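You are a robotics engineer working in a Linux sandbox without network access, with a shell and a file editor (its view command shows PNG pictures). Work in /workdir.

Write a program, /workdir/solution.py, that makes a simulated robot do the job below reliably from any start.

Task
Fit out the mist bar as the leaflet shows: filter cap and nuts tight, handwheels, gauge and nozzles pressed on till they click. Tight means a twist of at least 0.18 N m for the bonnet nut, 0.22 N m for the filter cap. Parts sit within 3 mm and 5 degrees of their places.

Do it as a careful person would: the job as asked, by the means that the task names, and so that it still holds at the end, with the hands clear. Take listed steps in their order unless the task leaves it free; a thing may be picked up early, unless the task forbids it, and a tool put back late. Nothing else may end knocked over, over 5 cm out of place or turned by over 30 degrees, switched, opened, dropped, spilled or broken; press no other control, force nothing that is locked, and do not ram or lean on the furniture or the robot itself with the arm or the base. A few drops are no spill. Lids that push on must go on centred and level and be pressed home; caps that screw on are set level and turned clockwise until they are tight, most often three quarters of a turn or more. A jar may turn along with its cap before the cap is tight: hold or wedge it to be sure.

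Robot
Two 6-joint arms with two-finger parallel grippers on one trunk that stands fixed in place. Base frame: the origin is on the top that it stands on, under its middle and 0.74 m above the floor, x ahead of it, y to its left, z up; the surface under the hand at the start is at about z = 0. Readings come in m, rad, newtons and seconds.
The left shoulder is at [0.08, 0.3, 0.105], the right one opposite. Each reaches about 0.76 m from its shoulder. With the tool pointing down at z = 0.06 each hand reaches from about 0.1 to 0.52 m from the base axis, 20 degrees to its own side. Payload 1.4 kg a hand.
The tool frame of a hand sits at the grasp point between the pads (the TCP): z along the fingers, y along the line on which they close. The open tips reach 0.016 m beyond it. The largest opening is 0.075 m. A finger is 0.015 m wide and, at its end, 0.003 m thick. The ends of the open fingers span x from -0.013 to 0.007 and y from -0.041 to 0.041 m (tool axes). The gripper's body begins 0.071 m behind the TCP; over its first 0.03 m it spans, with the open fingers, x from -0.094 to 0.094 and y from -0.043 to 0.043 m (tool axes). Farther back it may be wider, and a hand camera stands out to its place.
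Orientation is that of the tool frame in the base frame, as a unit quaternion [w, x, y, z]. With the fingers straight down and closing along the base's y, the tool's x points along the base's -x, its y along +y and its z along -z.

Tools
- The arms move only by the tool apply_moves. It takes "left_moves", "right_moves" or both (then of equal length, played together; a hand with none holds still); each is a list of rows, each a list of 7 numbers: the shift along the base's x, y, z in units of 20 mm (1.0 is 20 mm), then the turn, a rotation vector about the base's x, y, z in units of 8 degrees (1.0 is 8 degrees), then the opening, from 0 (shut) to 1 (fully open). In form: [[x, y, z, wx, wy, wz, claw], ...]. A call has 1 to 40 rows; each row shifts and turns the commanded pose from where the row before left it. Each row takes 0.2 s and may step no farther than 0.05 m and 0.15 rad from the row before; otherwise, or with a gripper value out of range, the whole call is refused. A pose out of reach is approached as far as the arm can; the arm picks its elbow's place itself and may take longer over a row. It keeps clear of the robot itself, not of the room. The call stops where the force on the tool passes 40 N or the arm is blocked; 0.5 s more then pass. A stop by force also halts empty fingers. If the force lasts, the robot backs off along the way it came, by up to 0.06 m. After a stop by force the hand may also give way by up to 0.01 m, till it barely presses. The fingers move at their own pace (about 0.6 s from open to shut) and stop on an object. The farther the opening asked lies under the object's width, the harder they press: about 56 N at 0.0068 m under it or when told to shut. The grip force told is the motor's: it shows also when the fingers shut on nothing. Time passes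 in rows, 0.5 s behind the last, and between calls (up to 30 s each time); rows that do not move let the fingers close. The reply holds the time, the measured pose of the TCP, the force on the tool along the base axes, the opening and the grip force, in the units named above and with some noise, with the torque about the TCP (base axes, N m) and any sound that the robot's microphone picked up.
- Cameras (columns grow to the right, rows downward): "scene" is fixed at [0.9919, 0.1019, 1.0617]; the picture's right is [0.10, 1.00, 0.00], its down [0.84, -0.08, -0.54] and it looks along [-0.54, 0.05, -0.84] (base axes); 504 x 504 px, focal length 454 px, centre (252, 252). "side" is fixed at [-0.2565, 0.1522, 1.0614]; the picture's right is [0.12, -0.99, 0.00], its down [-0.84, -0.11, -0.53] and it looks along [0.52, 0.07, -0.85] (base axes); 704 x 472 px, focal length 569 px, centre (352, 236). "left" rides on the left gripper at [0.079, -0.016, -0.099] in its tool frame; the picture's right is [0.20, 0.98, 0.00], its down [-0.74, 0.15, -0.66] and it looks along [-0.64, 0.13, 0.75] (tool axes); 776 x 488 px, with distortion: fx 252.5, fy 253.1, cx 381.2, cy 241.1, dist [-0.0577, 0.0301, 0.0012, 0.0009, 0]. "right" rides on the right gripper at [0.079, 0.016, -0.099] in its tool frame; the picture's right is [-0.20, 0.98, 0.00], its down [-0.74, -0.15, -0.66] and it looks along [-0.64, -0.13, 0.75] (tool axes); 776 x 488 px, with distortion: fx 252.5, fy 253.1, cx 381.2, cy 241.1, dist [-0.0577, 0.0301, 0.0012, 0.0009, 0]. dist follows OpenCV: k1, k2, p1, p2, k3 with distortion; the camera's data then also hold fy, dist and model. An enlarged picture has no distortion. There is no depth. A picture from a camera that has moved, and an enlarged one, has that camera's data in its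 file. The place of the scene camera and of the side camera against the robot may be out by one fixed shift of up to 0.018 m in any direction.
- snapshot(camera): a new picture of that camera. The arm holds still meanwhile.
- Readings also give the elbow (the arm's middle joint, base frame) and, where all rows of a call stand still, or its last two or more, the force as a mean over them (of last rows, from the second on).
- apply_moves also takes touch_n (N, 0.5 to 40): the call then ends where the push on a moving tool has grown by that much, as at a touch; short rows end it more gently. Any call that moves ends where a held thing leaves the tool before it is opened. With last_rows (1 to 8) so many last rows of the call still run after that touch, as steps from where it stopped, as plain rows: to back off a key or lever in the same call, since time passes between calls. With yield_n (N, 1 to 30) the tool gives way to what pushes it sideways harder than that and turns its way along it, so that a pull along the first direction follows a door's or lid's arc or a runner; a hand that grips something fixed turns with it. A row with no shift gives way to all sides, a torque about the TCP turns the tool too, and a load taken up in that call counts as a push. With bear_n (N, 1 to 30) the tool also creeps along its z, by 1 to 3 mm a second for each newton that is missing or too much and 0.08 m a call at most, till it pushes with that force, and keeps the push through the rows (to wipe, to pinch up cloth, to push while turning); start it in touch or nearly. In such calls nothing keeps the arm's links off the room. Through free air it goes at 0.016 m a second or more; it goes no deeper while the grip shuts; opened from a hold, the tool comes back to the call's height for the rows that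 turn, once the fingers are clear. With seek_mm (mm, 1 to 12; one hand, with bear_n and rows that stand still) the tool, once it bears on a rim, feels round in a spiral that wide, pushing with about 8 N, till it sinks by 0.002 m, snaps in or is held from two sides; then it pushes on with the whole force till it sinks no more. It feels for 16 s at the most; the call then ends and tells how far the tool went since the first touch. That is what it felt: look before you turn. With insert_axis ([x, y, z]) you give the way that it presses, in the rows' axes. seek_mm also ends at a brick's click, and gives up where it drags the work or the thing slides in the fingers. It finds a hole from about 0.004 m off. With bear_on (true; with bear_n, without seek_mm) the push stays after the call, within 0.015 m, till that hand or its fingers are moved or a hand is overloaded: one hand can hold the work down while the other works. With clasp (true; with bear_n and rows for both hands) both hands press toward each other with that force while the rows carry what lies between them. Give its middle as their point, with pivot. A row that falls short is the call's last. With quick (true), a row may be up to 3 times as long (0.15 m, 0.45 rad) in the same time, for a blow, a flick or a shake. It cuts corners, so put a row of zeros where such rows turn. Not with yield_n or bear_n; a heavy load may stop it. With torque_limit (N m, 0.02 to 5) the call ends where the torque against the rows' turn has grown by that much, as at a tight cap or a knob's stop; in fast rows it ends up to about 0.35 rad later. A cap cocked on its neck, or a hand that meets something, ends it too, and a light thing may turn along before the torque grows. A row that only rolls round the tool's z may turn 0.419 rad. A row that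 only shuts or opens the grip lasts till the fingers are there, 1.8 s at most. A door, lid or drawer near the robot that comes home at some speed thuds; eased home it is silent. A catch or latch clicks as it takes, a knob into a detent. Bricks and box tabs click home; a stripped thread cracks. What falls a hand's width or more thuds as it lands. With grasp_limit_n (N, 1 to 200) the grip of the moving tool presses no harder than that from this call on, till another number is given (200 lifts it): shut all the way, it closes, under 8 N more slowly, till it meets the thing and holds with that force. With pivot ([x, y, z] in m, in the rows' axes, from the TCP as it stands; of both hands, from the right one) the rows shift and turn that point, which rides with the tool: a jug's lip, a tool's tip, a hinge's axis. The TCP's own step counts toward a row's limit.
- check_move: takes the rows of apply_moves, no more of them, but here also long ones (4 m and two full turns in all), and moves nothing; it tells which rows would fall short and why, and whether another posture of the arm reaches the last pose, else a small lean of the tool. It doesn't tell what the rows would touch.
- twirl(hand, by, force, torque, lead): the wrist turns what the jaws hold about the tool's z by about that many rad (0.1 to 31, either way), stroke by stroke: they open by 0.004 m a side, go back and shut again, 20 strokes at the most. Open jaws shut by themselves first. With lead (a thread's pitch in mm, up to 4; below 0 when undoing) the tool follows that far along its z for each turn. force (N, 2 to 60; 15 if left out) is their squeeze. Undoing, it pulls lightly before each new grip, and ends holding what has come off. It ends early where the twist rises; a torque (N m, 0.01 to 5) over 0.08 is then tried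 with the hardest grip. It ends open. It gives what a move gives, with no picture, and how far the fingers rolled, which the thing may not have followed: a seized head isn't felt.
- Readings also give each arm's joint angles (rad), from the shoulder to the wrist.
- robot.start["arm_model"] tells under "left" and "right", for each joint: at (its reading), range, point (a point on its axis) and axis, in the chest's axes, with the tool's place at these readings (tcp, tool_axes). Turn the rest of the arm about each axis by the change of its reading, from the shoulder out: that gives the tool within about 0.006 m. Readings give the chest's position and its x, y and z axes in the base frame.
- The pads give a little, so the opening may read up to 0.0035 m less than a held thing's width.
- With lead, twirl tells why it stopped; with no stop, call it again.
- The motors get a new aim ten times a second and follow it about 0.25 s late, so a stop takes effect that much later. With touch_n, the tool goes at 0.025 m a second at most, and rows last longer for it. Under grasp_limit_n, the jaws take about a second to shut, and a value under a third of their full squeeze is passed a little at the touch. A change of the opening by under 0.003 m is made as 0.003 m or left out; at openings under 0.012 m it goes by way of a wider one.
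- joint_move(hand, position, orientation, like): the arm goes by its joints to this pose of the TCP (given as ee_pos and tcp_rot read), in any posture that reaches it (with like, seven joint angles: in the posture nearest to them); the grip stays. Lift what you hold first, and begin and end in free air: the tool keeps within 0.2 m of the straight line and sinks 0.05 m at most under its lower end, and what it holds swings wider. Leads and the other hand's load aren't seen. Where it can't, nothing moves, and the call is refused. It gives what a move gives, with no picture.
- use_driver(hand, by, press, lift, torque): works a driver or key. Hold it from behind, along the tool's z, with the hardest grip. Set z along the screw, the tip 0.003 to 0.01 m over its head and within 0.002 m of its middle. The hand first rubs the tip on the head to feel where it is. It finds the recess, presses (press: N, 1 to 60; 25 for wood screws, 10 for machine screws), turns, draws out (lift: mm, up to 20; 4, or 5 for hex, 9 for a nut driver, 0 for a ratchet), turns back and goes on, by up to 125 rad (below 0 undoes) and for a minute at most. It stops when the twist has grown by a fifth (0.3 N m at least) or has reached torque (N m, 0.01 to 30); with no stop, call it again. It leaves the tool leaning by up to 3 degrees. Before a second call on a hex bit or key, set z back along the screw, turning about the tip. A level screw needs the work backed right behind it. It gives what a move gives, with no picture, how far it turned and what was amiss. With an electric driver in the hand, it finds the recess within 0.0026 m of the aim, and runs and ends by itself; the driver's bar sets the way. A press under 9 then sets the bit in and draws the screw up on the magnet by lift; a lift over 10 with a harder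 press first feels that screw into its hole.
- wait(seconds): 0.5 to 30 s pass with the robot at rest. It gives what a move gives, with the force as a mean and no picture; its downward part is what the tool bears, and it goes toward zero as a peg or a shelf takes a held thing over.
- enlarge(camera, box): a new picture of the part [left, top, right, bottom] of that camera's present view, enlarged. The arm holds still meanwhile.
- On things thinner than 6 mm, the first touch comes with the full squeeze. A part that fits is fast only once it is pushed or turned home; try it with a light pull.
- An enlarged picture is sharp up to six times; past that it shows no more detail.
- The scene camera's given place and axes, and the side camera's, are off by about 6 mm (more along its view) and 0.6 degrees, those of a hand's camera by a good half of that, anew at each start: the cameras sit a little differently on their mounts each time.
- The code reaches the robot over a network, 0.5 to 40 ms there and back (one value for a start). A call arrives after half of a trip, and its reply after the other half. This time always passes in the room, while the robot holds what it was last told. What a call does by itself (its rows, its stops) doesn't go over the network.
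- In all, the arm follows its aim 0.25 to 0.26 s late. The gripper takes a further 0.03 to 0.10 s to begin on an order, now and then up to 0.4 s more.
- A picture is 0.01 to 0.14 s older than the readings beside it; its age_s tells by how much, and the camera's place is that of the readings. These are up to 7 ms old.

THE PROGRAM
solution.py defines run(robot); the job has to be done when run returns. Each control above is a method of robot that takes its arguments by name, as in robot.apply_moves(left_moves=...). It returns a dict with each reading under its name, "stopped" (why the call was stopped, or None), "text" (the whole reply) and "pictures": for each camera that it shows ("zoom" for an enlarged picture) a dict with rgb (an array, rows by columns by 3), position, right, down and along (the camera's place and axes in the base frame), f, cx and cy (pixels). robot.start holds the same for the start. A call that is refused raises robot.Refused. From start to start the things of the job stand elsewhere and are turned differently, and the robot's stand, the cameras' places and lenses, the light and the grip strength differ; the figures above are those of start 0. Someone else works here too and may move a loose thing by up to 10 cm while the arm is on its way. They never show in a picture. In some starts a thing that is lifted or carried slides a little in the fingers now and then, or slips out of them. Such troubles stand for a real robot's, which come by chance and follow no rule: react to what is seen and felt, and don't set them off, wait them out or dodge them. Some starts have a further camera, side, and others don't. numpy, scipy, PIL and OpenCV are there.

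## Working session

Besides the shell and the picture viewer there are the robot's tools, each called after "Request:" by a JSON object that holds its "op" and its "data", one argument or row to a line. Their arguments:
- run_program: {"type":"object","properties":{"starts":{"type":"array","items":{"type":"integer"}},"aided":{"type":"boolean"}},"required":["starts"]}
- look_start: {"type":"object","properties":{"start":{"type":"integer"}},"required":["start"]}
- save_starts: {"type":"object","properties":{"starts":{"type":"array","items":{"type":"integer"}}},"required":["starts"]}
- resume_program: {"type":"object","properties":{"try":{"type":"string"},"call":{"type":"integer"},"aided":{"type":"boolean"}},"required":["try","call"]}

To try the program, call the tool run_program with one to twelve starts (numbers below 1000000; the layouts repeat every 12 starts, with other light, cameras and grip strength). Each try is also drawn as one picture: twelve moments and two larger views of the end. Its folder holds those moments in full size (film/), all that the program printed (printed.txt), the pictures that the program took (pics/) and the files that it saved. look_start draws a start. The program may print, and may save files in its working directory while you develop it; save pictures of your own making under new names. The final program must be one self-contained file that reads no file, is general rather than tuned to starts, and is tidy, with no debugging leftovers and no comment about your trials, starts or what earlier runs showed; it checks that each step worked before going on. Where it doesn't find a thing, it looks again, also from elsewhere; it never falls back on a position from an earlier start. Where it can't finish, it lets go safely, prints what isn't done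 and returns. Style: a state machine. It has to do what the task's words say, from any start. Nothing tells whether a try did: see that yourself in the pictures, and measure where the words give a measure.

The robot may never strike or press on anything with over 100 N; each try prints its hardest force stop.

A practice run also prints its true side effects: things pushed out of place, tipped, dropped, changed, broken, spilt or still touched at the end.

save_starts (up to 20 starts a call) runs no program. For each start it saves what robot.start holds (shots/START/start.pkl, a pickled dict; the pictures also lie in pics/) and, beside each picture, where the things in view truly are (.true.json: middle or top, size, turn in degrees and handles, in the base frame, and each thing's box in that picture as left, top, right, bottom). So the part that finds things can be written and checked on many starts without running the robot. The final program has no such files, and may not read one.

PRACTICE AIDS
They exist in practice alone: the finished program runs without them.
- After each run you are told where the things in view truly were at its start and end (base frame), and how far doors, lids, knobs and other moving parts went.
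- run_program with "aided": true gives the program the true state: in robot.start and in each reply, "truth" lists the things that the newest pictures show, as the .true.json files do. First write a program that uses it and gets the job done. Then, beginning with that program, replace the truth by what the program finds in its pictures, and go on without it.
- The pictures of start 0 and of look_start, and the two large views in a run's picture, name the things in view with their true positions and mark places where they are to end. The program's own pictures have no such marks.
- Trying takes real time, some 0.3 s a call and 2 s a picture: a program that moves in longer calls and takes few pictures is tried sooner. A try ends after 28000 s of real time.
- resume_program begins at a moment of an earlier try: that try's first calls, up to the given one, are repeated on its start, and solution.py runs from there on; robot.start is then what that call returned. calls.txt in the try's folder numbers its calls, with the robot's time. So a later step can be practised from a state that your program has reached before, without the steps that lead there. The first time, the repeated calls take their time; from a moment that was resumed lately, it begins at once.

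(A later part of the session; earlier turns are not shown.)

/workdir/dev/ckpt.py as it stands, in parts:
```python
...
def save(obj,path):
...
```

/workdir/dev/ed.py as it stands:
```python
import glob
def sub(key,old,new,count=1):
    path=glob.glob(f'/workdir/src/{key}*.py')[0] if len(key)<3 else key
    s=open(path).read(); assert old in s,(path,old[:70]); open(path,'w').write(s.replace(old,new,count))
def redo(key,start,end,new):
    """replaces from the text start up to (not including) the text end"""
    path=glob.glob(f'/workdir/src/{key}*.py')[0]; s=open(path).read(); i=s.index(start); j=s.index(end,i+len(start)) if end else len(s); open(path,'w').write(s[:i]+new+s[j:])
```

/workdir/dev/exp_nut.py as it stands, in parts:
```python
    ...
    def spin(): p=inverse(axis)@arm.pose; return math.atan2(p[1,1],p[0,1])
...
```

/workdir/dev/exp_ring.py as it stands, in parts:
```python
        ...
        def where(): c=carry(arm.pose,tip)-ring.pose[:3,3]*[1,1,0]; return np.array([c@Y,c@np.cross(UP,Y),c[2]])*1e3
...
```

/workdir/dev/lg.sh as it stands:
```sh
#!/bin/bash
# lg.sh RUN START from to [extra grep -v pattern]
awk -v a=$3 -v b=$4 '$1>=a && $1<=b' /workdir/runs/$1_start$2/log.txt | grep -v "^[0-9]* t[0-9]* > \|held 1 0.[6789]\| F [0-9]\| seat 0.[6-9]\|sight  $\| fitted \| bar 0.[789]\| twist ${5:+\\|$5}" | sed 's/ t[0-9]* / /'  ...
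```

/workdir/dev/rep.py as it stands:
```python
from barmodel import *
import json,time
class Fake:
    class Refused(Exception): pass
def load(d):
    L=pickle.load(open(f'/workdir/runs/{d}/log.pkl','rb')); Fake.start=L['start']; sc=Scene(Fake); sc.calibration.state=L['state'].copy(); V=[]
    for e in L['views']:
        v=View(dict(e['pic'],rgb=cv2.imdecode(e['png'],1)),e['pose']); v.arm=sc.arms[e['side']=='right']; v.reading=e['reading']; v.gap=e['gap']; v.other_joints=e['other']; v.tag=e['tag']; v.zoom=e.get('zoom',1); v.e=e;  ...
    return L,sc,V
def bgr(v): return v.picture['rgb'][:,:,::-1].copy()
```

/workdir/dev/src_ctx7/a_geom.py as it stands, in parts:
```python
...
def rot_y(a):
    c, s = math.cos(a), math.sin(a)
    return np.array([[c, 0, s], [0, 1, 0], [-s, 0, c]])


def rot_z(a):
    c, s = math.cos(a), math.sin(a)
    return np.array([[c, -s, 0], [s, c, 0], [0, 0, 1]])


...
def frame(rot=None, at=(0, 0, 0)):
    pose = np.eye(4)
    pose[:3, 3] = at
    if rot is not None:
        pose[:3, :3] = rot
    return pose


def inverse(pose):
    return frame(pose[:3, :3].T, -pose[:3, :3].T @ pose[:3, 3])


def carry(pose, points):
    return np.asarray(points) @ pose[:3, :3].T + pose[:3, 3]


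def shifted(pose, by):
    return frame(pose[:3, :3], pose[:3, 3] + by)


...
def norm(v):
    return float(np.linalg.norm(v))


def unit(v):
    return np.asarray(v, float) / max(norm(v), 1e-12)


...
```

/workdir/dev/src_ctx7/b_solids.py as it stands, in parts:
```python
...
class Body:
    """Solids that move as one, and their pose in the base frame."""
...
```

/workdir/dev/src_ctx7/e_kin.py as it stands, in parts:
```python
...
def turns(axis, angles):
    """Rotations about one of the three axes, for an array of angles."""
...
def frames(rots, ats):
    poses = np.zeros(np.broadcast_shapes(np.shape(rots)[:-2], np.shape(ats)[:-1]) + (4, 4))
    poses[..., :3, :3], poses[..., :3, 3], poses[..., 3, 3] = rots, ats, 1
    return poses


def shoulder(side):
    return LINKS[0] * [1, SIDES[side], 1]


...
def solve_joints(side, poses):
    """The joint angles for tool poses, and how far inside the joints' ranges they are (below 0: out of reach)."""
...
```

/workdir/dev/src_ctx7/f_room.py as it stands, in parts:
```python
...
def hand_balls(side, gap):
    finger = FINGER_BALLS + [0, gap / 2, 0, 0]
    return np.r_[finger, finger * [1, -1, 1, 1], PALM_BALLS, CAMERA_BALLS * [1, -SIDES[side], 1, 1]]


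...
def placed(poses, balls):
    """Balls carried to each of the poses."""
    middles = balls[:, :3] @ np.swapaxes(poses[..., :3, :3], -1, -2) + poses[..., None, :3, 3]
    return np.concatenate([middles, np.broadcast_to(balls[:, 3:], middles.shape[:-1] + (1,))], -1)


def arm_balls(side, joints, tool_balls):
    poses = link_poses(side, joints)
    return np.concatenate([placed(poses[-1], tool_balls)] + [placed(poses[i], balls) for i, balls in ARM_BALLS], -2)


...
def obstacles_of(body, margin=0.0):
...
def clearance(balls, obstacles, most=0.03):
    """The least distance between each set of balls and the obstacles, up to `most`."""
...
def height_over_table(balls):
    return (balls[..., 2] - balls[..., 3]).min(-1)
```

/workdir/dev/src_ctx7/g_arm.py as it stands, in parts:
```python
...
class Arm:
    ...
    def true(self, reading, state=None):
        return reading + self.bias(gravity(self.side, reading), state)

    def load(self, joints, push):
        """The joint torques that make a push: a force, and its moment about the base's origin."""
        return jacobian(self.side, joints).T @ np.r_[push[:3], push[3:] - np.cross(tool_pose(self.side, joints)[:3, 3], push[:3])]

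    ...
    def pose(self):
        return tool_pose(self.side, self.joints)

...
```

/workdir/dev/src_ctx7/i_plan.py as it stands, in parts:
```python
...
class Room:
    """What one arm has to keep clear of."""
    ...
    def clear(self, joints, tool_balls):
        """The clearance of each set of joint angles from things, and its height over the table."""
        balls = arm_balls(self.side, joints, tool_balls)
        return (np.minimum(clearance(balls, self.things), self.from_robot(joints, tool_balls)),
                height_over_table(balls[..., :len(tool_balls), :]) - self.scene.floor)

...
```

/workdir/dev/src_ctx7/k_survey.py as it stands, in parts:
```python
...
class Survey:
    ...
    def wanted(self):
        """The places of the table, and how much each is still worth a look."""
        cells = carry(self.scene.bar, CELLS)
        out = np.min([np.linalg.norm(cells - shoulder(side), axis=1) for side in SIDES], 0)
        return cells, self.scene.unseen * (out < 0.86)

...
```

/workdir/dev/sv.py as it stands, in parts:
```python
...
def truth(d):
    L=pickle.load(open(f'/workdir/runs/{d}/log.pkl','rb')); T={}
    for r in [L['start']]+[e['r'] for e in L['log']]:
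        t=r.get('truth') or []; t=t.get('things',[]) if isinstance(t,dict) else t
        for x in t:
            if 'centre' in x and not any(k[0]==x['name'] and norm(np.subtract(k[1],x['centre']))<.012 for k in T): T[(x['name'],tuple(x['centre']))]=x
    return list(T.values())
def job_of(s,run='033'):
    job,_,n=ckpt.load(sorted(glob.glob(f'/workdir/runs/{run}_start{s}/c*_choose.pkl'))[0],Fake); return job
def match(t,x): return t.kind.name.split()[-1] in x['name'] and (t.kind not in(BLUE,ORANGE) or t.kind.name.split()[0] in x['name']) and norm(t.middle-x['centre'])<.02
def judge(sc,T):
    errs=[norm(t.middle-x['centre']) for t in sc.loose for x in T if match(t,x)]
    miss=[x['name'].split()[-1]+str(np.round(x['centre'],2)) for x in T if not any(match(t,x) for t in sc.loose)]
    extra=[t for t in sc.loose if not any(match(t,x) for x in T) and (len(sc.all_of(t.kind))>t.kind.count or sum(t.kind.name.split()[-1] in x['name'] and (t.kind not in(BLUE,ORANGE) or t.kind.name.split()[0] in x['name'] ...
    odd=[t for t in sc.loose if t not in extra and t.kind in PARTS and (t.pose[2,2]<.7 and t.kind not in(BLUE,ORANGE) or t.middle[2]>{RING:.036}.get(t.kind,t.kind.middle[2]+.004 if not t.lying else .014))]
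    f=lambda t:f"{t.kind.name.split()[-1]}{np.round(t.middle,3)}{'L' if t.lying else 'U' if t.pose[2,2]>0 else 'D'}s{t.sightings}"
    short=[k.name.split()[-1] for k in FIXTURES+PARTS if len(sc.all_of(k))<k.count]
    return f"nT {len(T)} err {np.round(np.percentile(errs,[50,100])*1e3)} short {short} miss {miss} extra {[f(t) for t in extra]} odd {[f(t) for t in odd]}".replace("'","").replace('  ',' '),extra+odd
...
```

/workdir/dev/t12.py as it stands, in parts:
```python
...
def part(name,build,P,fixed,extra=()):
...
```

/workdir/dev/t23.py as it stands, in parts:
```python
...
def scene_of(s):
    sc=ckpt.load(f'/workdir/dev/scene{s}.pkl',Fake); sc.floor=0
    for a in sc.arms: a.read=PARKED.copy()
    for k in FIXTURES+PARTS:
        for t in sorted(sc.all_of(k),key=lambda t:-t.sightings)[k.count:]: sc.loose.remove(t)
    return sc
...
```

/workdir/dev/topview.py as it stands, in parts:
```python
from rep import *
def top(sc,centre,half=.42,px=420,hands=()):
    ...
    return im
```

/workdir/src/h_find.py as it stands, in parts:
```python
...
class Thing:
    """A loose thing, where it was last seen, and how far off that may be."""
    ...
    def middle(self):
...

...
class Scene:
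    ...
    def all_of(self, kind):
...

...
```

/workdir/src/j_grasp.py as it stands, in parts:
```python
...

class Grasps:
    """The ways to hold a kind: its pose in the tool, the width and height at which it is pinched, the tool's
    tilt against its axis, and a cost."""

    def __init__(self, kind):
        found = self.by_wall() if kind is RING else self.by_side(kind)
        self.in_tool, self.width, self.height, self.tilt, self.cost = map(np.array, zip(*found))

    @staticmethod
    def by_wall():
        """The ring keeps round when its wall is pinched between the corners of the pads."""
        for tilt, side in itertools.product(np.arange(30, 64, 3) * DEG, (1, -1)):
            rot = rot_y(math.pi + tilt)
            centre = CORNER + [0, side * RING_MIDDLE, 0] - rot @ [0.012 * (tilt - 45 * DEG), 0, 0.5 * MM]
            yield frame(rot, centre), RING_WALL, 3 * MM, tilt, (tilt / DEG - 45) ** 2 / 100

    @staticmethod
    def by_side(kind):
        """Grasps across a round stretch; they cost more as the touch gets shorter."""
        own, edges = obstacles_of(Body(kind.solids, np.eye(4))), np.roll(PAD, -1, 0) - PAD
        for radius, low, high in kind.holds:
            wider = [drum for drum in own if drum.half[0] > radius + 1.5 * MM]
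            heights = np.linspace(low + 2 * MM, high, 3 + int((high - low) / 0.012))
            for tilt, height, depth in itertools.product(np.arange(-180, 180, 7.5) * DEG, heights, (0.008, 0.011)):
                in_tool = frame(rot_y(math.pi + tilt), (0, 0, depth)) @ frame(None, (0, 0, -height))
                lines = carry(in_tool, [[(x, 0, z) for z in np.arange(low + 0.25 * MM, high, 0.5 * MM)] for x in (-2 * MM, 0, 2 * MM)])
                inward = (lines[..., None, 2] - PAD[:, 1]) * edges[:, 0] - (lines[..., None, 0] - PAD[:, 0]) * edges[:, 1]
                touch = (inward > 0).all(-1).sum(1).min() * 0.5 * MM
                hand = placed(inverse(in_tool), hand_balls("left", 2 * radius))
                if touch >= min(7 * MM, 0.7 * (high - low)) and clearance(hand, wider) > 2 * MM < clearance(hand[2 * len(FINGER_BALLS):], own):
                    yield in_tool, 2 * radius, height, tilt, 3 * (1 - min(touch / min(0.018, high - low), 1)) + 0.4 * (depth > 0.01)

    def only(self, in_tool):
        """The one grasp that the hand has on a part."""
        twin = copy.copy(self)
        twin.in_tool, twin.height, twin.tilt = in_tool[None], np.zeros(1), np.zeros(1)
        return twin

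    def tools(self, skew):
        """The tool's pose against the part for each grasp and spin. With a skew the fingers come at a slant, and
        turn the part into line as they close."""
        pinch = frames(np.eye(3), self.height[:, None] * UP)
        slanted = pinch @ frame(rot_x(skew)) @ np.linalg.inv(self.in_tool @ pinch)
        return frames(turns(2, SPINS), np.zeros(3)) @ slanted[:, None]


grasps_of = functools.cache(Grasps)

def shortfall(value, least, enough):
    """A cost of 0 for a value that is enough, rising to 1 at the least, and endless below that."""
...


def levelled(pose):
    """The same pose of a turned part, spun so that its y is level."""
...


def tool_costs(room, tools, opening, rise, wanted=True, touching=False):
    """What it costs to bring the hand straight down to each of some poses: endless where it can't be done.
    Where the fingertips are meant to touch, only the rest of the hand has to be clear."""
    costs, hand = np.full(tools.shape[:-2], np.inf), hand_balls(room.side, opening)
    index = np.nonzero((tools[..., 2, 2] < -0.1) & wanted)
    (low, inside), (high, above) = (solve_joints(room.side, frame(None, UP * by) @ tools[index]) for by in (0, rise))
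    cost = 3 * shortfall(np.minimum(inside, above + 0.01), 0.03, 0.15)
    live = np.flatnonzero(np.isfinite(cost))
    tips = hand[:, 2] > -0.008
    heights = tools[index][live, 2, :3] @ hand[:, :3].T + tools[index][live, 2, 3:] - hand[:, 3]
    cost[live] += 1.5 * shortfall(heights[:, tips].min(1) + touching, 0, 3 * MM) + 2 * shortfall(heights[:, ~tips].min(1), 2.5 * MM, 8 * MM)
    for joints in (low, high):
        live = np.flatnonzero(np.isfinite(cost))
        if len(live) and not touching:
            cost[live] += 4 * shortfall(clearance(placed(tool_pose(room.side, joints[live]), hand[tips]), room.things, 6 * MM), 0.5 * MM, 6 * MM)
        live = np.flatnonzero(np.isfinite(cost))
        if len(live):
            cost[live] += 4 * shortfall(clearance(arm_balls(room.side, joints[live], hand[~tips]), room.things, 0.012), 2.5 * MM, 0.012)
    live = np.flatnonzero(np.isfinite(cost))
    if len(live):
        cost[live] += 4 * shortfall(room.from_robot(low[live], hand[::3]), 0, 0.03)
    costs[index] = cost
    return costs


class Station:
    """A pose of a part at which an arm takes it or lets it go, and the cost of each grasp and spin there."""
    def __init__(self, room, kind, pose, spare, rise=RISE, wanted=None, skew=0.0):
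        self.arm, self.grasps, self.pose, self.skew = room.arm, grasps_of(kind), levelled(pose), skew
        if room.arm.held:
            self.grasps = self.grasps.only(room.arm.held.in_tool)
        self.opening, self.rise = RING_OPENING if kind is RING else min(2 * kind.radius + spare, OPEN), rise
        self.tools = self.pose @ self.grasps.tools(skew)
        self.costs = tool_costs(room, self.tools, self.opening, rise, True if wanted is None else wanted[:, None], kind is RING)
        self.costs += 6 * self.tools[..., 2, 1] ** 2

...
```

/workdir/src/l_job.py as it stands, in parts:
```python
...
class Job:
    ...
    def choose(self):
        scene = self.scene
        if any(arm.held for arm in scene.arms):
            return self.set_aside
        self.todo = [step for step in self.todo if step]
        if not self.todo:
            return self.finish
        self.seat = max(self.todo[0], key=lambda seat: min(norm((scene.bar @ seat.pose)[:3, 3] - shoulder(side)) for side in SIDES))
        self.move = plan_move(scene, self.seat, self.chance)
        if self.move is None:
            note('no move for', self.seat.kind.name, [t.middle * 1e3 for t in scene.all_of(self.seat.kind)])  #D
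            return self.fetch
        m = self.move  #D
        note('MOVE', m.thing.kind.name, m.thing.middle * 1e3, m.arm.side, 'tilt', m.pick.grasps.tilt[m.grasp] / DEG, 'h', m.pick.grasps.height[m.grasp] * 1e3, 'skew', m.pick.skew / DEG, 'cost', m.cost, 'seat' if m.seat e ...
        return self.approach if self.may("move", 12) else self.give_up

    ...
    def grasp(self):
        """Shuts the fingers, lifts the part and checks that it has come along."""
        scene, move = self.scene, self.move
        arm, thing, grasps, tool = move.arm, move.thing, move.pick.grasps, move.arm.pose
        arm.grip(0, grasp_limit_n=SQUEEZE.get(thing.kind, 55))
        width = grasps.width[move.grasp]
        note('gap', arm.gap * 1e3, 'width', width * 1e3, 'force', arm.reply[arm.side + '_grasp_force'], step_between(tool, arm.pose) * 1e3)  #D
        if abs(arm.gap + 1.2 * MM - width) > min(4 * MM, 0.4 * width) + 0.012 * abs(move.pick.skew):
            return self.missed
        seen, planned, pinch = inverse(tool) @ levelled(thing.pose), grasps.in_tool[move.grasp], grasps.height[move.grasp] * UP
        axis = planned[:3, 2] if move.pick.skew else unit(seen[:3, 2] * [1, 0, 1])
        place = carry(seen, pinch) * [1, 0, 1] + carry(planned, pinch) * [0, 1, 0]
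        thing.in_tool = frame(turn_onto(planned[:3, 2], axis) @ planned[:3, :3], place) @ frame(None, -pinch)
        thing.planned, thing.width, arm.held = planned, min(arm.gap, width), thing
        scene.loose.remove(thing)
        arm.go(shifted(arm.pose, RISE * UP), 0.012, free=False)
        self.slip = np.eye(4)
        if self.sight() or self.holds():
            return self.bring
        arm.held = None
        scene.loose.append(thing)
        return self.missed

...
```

View /workdir/v/m.png

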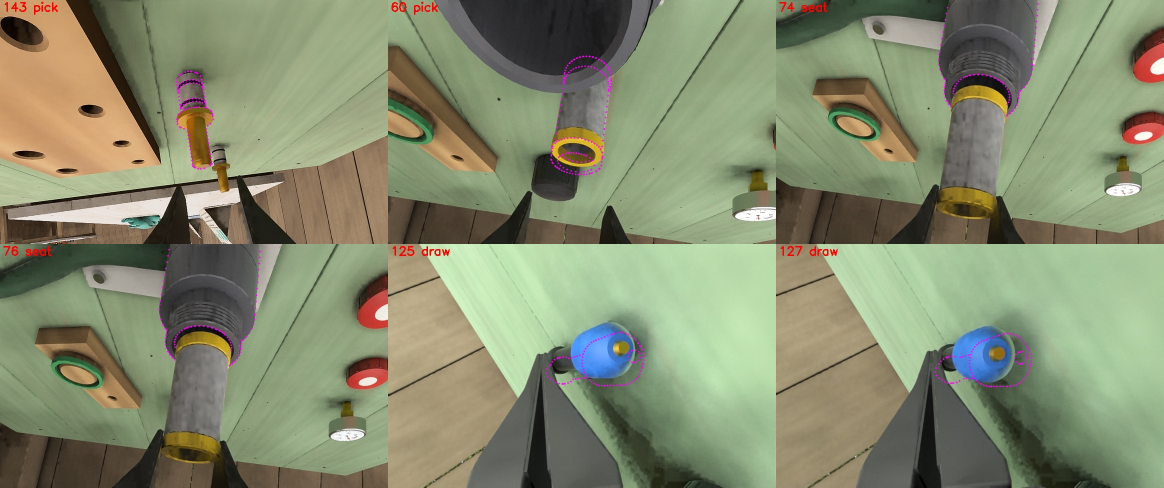

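```bash
cd /workdir
cat dev/sv.py | head -40; ls runs/033_start14 | tr '\n' ' '; python - <<'E'
import json
print(json.load(open('/workdir/shots/2/pics/000_scene.true.json'))if 0 else str(json.load(open('/workdir/shots/2/pics/000_scene.true.json')))[:700])
E
```

```text
import os; os.environ['OMP_NUM_THREADS']=os.environ['OPENBLAS_NUM_THREADS']='1'
from rep import *
import ckpt
def truth(d):
    L=pickle.load(open(f'/workdir/runs/{d}/log.pkl','rb')); T={}
    for r in [L['start']]+[e['r'] for e in L['log']]:
        t=r.get('truth') or []; t=t.get('things',[]) if isinstance(t,dict) else t
        for x in t:
            if 'centre' in x and not any(k[0]==x['name'] and norm(np.subtract(k[1],x['centre']))<.012 for k in T): T[(x['name'],tuple(x['centre']))]=x
    return list(T.values())
def job_of(s,run='033'):
    job,_,n=ckpt.load(sorted(glob.glob(f'/workdir/runs/{run}_start{s}/c*_choose.pkl'))[0],Fake); return job
def match(t,x): return t.kind.name.split()[-1] in x['name'] and (t.kind not in(BLUE,ORANGE) or t.kind.name.split()[0] in x['name']) and norm(t.middle-x['centre'])<.02
def judge(sc,T):
    errs=[norm(t.middle-x['centre']) for t in sc.loose for x in T if match(t,x)]
    miss=[x['name'].split()[-1]+str(np.round(x['centre'],2)) for x in T if not any(match(t,x) for t in sc.loose)]
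    extra=[t for t in sc.loose if not any(match(t,x) for x in T) and (len(sc.all_of(t.kind))>t.kind.count or sum(t.kind.name.split()[-1] in x['name'] and (t.kind not in(BLUE,ORANGE) or t.kind.name.split()[0] in x['name']) for x in T)>=t.kind.count)]
    odd=[t for t in sc.loose if t not in extra and t.kind in PARTS and (t.pose[2,2]<.7 and t.kind not in(BLUE,ORANGE) or t.middle[2]>{RING:.036}.get(t.kind,t.kind.middle[2]+.004 if not t.lying else .014))]
    f=lambda t:f"{t.kind.name.split()[-1]}{np.round(t.middle,3)}{'L' if t.lying else 'U' if t.pose[2,2]>0 else 'D'}s{t.sightings}"
    short=[k.name.split()[-1] for k in FIXTURES+PARTS if len(sc.all_of(k))<k.count]
    return f"nT {len(T)} err {np.round(np.percentile(errs,[50,100])*1e3)} short {short} miss {miss} extra {[f(t) for t in extra]} odd {[f(t) for t in odd]}".replace("'","").replace('  ',' '),extra+odd
if __name__=='__main__':
    for s in range(12,24): print(s,judge(job_of(s).scene,truth(f'033_start{s}'))[0])
    print({x['name'] for s in range(12,24) for x in truth(f'033_start{s}')})
c0000_look_round.pkl c0058_choose.pkl calls.txt film film.png log.pkl log.txt pics printed.txt solution.py {'time_s': 0.0, 'things': [{'name': 'valve cartridge', 'centre': [0.284, 0.063, 0.029], 'size': [0.023, 0.023, 0.058], 'yaw': -126.0, 'tilt': 0, 'foot_top_z': [0.0, 0.058], 'box': [245, 202, 253, 221]}, {'name': 'valve cartridge', 'centre': [0.319, 0.256, 0.029], 'size': [0.023, 0.023, 0.058], 'yaw': 96.0, 'tilt': 0, 'foot_top_z': [0.0, 0.058], 'box': [250, 249, 259, 269]}, {'name': 'valve cartridge', 'centre': [0.162, 0.28, 0.029], 'size': [0.023, 0.023, 0.058], 'yaw': -30.0, 'tilt': 0, 'foot_top_z': [0.0, 0.058], 'box': [314, 244, 323, 264]}, {'name': 'valve cartridge', 'centre': [0.335, -0.136, 0.029], 'size': [0.023, 0.023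, 0.058], 'yaw': 169.0, 'tilt': 0, 'foot_top_z': [0.0, 0.058], 'bo
```

```bash
cd /workdir/dev; cat > mkscenes.py <<'E'
from sv import *
for s in range(12,24):
    sc=job_of(s).scene; T=truth(f'033_start{s}'); txt,bad=judge(sc,T)
    for t in bad:
        if t in sc.loose and len(sc.all_of(t.kind))>t.kind.count: sc.loose.remove(t)
    for t in sc.loose: t.level,t.drawn,t.blur=t.middle[2],np.zeros(3),.002
    for x in T:
        if not any(match(t,x) for t in sc.loose):
            k=[k for k in PARTS if k.name.split()[-1] in x['name'] and (k not in(BLUE,ORANGE) or k.name.split()[0] in x['name'])]
            if k and len(sc.all_of(k[0]))<k[0].count:
                p=frame(rot_z(x['yaw']*DEG))@k[0].rests[0]; p=shifted(p,(np.array(x['centre'])-carry(p,k[0].middle))*[1,1,k[0] is RING]); t=Thing(k[0],p,1); t.blur=.002; sc.loose.append(t)
    print(s%12,[(k.name,len(sc.all_of(k))) for k in FIXTURES+PARTS if len(sc.all_of(k))!=k.count],end=' ')
    for t in sc.loose:
        r=[norm((t.middle-shoulder(sd))[:2]) for sd in SIDES]
        if min(r)>.66 and t.kind is not LEAFLET:
            d=unit((t.middle-shoulder(list(SIDES)[np.argmin(r)]))*[1,1,0]); ax=t.pose[:3,2] if t.lying else t.pose[:3,0]
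            print(f"{t.kind.name[-6:]} {min(r):.3f}"+(f" a{math.degrees(math.atan2(np.cross(d,ax)[2],d@ax)):.0f}" if t.lying or t.kind in RACKS else ''),end='|')
    print(); ckpt.save(sc,f'/workdir/dev/scene{s%12}.pkl')
E
python mkscenes.py; cat > e2.py <<'E'
from ed import *
redo('j','class Grasps:','grasps_of = ','''class Grasps:
    """The ways to hold a kind: its pose in the tool, the width and the point at which it is pinched, the tool's
    tilt against its axis, and a cost."""

    def __init__(self, kind):
        found = self.by_wall() if kind is RING else self.by_side(kind)
        self.in_tool, self.width, self.pinch, self.tilt, self.cost = map(np.array, zip(*found))

    @staticmethod
    def by_wall():
        """The ring keeps round when its wall is pinched between the corners of the pads."""
        for tilt, side in itertools.product(np.arange(30, 76, 3) * DEG, (1, -1)):
            rot = rot_y(math.pi + tilt)
            centre = CORNER + [0, side * RING_MIDDLE, 0] - rot @ [0.012 * (tilt - 45 * DEG), 0, 0.5 * MM]
            yield frame(rot, centre), RING_WALL, (0, -side * RING_MIDDLE, 3 * MM), tilt, (tilt / DEG - 45) ** 2 / 100

    @staticmethod
    def by_side(kind):
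        """Grasps across a round stretch; they cost more as the touch gets shorter."""
        own, edges = obstacles_of(Body(kind.solids, np.eye(4))), np.roll(PAD, -1, 0) - PAD
        for radius, low, high in kind.holds:
            wider = [drum for drum in own if drum.half[0] > radius + 1.5 * MM]
            heights = np.linspace(low + 2 * MM, high, 3 + int((high - low) / 0.012))
            for tilt, height, depth in itertools.product(np.arange(-180, 180, 7.5) * DEG, heights, (0.008, 0.011)):
                in_tool = frame(rot_y(math.pi + tilt), (0, 0, depth)) @ frame(None, (0, 0, -height))
                lines = carry(in_tool, [[(x, 0, z) for z in np.arange(low + 0.25 * MM, high, 0.5 * MM)] for x in (-2 * MM, 0, 2 * MM)])
                inward = (lines[..., None, 2] - PAD[:, 1]) * edges[:, 0] - (lines[..., None, 0] - PAD[:, 0]) * edges[:, 1]
                touch = (inward > 0).all(-1).sum(1).min() * 0.5 * MM
                hand = placed(inverse(in_tool), hand_balls("left", 2 * radius))
                if touch >= min(7 * MM, 0.7 * (high - low)) and clearance(hand, wider) > 2 * MM < clearance(hand[2 * len(FINGER_BALLS):], own):
                    yield in_tool, 2 * radius, height * UP, tilt, 3 * (1 - min(touch / min(0.018, high - low), 1)) + 0.4 * (depth > 0.01)

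    def only(self, in_tool):
        """The one grasp that the hand has on a part."""
        twin = copy.copy(self)
        twin.in_tool, twin.pinch, twin.tilt = in_tool[None], np.zeros((1, 3)), np.zeros(1)
        return twin

    def tools(self, skew):
        """The tool's pose against the part for each grasp and spin. With a skew the fingers come at a slant, and
        turn the part into line as they close."""
        pinch = frames(np.eye(3), self.pinch)
        slants = frames(turns(0, np.where(self.pinch[:, 1] > 0, -skew, skew)), np.zeros(3))
        return frames(turns(2, SPINS), np.zeros(3)) @ (pinch @ slants @ np.linalg.inv(self.in_tool @ pinch))[:, None]


''')
sub('l','grasps.height[move.grasp] * UP','grasps.pinch[move.grasp]')
sub('l','m.pick.grasps.height[m.grasp] * 1e3','m.pick.grasps.pinch[m.grasp] * 1e3')
E
python e2.py; cat > t45.py <<'E'
"""for each far thing: best cost by skew, with all things / without other parts"""
from t23 import *
for s in map(int,sys.argv[1:]):
    sc=scene_of(s); order=[st[0].kind for st in STEPS]+[ORANGE]
    for t in list(sc.loose):
        r=[norm((t.middle-shoulder(sd))[:2]) for sd in SIDES]
        if t.kind not in PARTS or min(r)<(.6 if t.lying else .66): continue
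        arm=sc.arms[int(np.argmin(r))]; rank=lambda k:order.index(BLUE if k is ORANGE else k)
        gone=[o for o in sc.loose if o.kind in PARTS and o is not t and (rank(o.kind)<rank(t.kind) or rank(o.kind)==rank(t.kind) and norm(o.middle-shoulder(arm.side))<norm(t.middle-shoulder(arm.side)))]
        line=f'{s} {t.kind.name[-6:]} {min(r):.3f}'
        for tag,out in (('',gone),(' bare',[o for o in sc.loose if o.kind in PARTS and o is not t])):
            res=[]
            for skew in ((0,15,25,35,45) if t.kind is RING else (0,12,-12,24,-24,36,-36,48,-48)):
                S=Station(Room(sc,arm,out+[t]*(skew==0 or t.kind is RING)),t.kind,t.pose,.013 if skew==0 else .010+abs(skew)*.7*MM,skew=skew*DEG); c=S.best+S.grasps.cost; g=np.argmin(c)
                if np.isfinite(c[g]): res.append(f'{skew}:{c[g]:.0f}(t{S.grasps.tilt[g]/DEG:.0f} h{S.grasps.pinch[g,2]*1e3:.0f})')
            line+=tag+' '+' '.join(res)+' |'
            if res: break
        print(line)
E
time python t45.py 0 2 3 4 5 7 8 9 10 11
```

```text
0 [] gauge 0.708|g rack 0.713 a-149|g ring 0.687|
1 [] 
2 [] g rack 0.739 a-113|g ring 0.727|
3 [('ring rack', 0)] nozzle 0.693 a-150|
4 [] 
5 [] tridge 0.763|tridge 0.723|nozzle 0.685 a172|
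6 [] 
7 [] er cap 0.698|g rack 0.714 a-127|g ring 0.698|
8 [('ring rack', 0)] nozzle 0.665 a31|
9 [('ring rack', 0)] g ring 0.741|
10 [] g rack 0.668 a-35|tridge 0.696|
11 [] tridge 0.739|
0 gauge 0.708 0:1(t60 h36) 12:2(t60 h41) -12:0(t60 h36) 24:3(t60 h41) -24:1(t60 h32) 36:4(t52 h36) -36:3(t60 h36) |
0 g ring 0.687 0:4(t57 h3) 15:1(t51 h3) 25:1(t45 h3) 35:2(t45 h3) 45:3(t45 h3) |
2 g ring 0.727 35:2(t51 h3) 45:3(t45 h3) |
3 nozzle 0.693 -48:4(t-38 h69) |
4 nozzle 0.636 -48:4(t-45 h69) |
5 nozzle 0.629 -36:3(t-38 h65) -48:2(t-45 h65) |
5 tridge 0.763  | bare  |
5 tridge 0.723 12:2(t68 h50) 24:2(t68 h50) 36:3(t60 h50) 48:5(t45 h50) -48:7(t45 h44) |
5 nozzle 0.685 -12:4(t-38 h62) |
7 er cap 0.698 24:5(t52 h32) -24:5(t52 h32) |
7 g ring 0.698  | bare  |
8 nozzle 0.665  | bare  |
8 nozzle 0.612  | bare  |
9 g ring 0.741 25:4(t63 h3) 35:3(t57 h3) 45:3(t45 h3) |
10 tridge 0.696 0:2(t60 h44) 12:2(t60 h50) -12:0(t60 h44) 24:2(t60 h44) -24:3(t60 h50) 36:2(t52 h44) -36:4(t45 h50) 48:3(t22 h44) -48:3(t7 h44) |
11 tridge 0.739 24:2(t68 h50) 36:2(t68 h44) 48:4(t68 h44) -48:8(t52 h50) |
real	0m2.340s
user	0m2.252s
sys	0m0.072s
```

```bash
cd /workdir/dev; cat > t46.py <<'E'
from t23 import *
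from topview import top
ims=[]
for s,c in ((5,(.7,-.28)),(7,(.68,.35)),(8,None),(3,(.5,-.7))):
    sc=scene_of(s)
    if c is None:
        ts=[t for t in sc.loose if t.kind in(BLUE,ORANGE) and norm(t.middle-shoulder('right'))>.6]; c=np.mean([t.middle for t in ts],0); print([(t.middle,t.pose[:3,2]) for t in ts])
    ims.append(top(sc,c,.22,400))
cv2.imwrite('/workdir/v/m.png',np.vstack([np.hstack(ims[:2]),np.hstack(ims[2:])]))
E
python t46.py
```

```text
[(array([ 0.5733, -0.7233,  0.0092]), array([ 0.989 , -0.1414,  0.0444])), (array([ 0.4851, -0.74  ,  0.0094]), array([0.1181, 0.9919, 0.0473]))]
```

View /workdir/v/m.png

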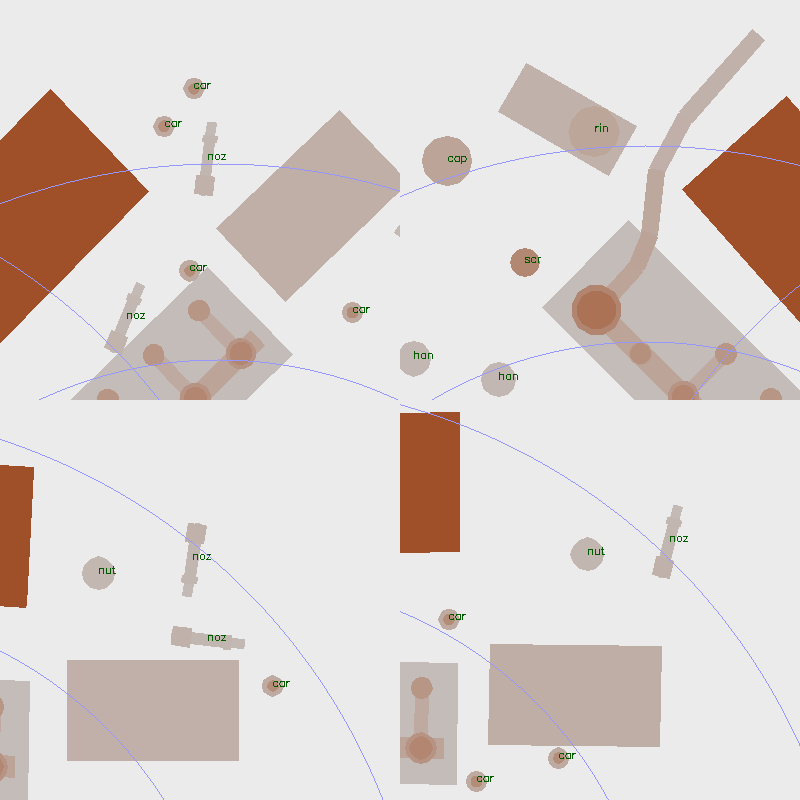

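```bash
cd /workdir/dev; cat > e3.py <<'E'
from ed import *
sub('j','np.arange(30, 76, 3) * DEG, (1, -1)','np.r_[0:30:10, 30:76:3] * DEG, (1, -1)')
sub('j','[0.012 * (tilt - 45 * DEG), 0, 0.5 * MM]','[max(0.012 * (tilt - 45 * DEG), -6.5 * MM), 0, 0.5 * MM]')
sub('j','tilt, (tilt / DEG - 45) ** 2 / 100','tilt, min((tilt / DEG - 45) ** 2 / 100, 6)')
sub('j','heights, (0.008, 0.011)):','heights, (0.008, 0.011, 0.0125)):')
sub('j','+ 0.4 * (depth > 0.01)','+ 0.4 * (depth > 0.01) + 1.5 * (depth > 0.012)')
sub('j','''def tool_costs(room, tools, opening, rise, wanted=True, touching=False):
    """What it costs to bring the hand straight down to each of some poses: endless where it can't be done.
    Where the fingertips are meant to touch, only the rest of the hand has to be clear."""''','''def tool_costs(room, tools, opening, rise, wanted=True, touching=False, closing=0.0):
    """What it costs to bring the hand straight down to each of some poses: endless where it can't be done.
    Where the fingertips are meant to touch, only the rest of the hand has to be clear. A fingertip may stand
    on the table if it lifts off as the fingers close by so much."""''')
sub('j','''    cost[live] += 1.5 * shortfall(heights[:, tips].min(1) + touching, 0, 3 * MM) + 2''','''    lowest = heights[:, tips].min(1) + touching
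    cost[live] += 3 * (lowest < 0) + 1.5 * shortfall(lowest + np.abs(tools[index][live, 2, 1]) * np.broadcast_to(closing, costs.shape)[index][live] / 2, 0, 3 * MM)
    cost[live] += 2''')
sub('j','''        self.costs = tool_costs(room, self.tools, self.opening, rise, True if wanted is None else wanted[:, None], kind is RING)
''','''        self.closing = (self.opening - self.grasps.width[:len(self.tools), None]) * (abs(pose[2, 2]) < 0.7 and not room.arm.held)
        self.costs = tool_costs(room, self.tools, self.opening, rise, True if wanted is None else wanted[:, None], kind is RING, self.closing)
''')
E
python e3.py; sed -i 's/(0,15,25,35,45)/(0,15,25,35,45,55)/; s/48,-48))/48,-48,60,-60))/; s/h{S.grasps.pinch\[g,2\]\*1e3:.0f})/h{S.grasps.pinch[g,2]*1e3:.0f} e{-math.asin(S.tool(g)[2,2])\/DEG:.0f} i{math.asin(S.tool(g)[2,1])\/DEG:.0f})/' t45.py; python t45.py 2 3 4 5 7 8 9; cat > t47.py <<'E'
from t23 import *
sc=scene_of(5); arm=sc.arms[1]; t=max(sc.all_of(CARTRIDGE),key=lambda t:t.middle[0]); G=grasps_of(CARTRIDGE)
for o in list(sc.loose):
    if o.kind in PARTS and o is not t: sc.loose.remove(o)
R=Room(sc,arm,[t]); Rt=Room(sc,arm)
for skew in (24,36,42,48,60,-24,-36,-42,-48,-60):
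    T=(levelled(t.pose)@G.tools(skew*DEG)).reshape(-1,4,4); q,ins=solve_joints('right',T); op=.0226+.01+abs(skew)*.7*MM; hand=hand_balls('right',op)
    ok=(ins>.03)&(T[:,2,2]<0.05); n=[ok.sum()]
    if ok.any():
        B=arm_balls('right',q[ok],hand); h=height_over_table(B[:,:len(hand)]); c=clearance(B[:,:len(hand)],R.things); ca=clearance(B[:,len(hand):],R.things); cs=clearance(B[:,:len(hand)],obstacles_of(t)); m=np.minimum(np.minimum(h,c),np.minimum(ca,cs)); i=np.argmax(m)
        n+=[np.round(np.array([h[i],c[i],ca[i],cs[i]])*1e3,1),round(-math.asin(T[ok][i,2,2])/DEG)]
    print(skew,n)
E
python t47.py
```

```text
2 g ring 0.727 35:2(t51 h3 e31 i-35) 45:3(t45 h3 e30 i45) 55:4(t45 h3 e24 i-55) |
3 nozzle 0.693 -48:3(t-30 h65 e39 i5) |
4 nozzle 0.636 0:5(t-45 h65 e47 i-10) 12:5(t-38 h65 e42 i-9) -12:3(t-52 h65 e52 i-10) 24:8(t-60 h38 e55 i-34) -24:5(t75 h65 e64 i26) 36:8(t-60 h62 e61 i-29) -36:5(t-45 h65 e53 i6) 48:8(t-38 h62 e60 i-28) -48:3(t-45 h69 e54 i4) 60:9(t-60 h65 e64 i-20) -60:5(t-22 h65 e49 i12) |
5 nozzle 0.629 0:6(t90 h38 e60 i30) 12:6(t-82 h69 e61 i-29) -12:7(t90 h65 e60 i29) 24:6(t-75 h69 e64 i-26) -24:7(t-45 h65 e42 i-10) 36:7(t-82 h38 e64 i-22) -36:3(t-38 h65 e40 i-2) -48:1(t-45 h65 e47 i-2) -60:1(t-38 h65 e47 i3) |
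5 tridge 0.763 48:8(t75 h50 e10 i48) |
5 tridge 0.723 12:2(t68 h50 e22 i12) 24:2(t68 h50 e20 i24) 36:3(t60 h50 e24 i36) 48:5(t45 h50 e28 i48) -48:7(t45 h44 e28 i-48) 60:8(t7 h57 e30 i60) -60:8(t-7 h57 e30 i-60) |
5 nozzle 0.685 -12:4(t-38 h62 e40 i-1) 36:11(t-30 h65 e43 i-14) |
7 er cap 0.698 24:5(t52 h32 e34 i24) -24:5(t52 h32 e34 i-24) |
7 g ring 0.698  | bare  |
8 nozzle 0.665 36:12(t142 h45 e41 i10) 48:15(t142 h45 e43 i9) |
8 nozzle 0.612 60:9(t0 h65 e57 i-25) |
9 g ring 0.741 25:4(t63 h3 e24 i-25) 35:3(t57 h3 e26 i-35) 45:3(t45 h3 e30 i45) 55:4(t45 h3 e24 i55) |
24 [np.int64(78), array([-6.3,  9.4, 30. ,  9.4]), 14]
36 [np.int64(93), array([ 2.2,  7.9, 30. ,  7.7]), 12]
42 [np.int64(99), array([ 7. ,  8.5, 30. ,  6.9]), 11]
48 [np.int64(114), array([14.4,  7.5, 30. ,  7.1]), 15]
60 [np.int64(229), array([ 8.2,  5. , 30. ,  4.5]), 18]
-24 [np.int64(80), array([-20.1, -13.5,  30. ,   9.4]), 14]
-36 [np.int64(82), array([-17.8, -17. ,  30. ,   7.7]), 12]
-42 [np.int64(100), array([-16.1, -15.3,  30. ,   6.8]), 11]
-48 [np.int64(113), array([-14. , -16. ,  30. ,   7.1]), 10]
-60 [np.int64(224), array([ 2.6,  3.9, 30. ,  6.2]), 26]
```

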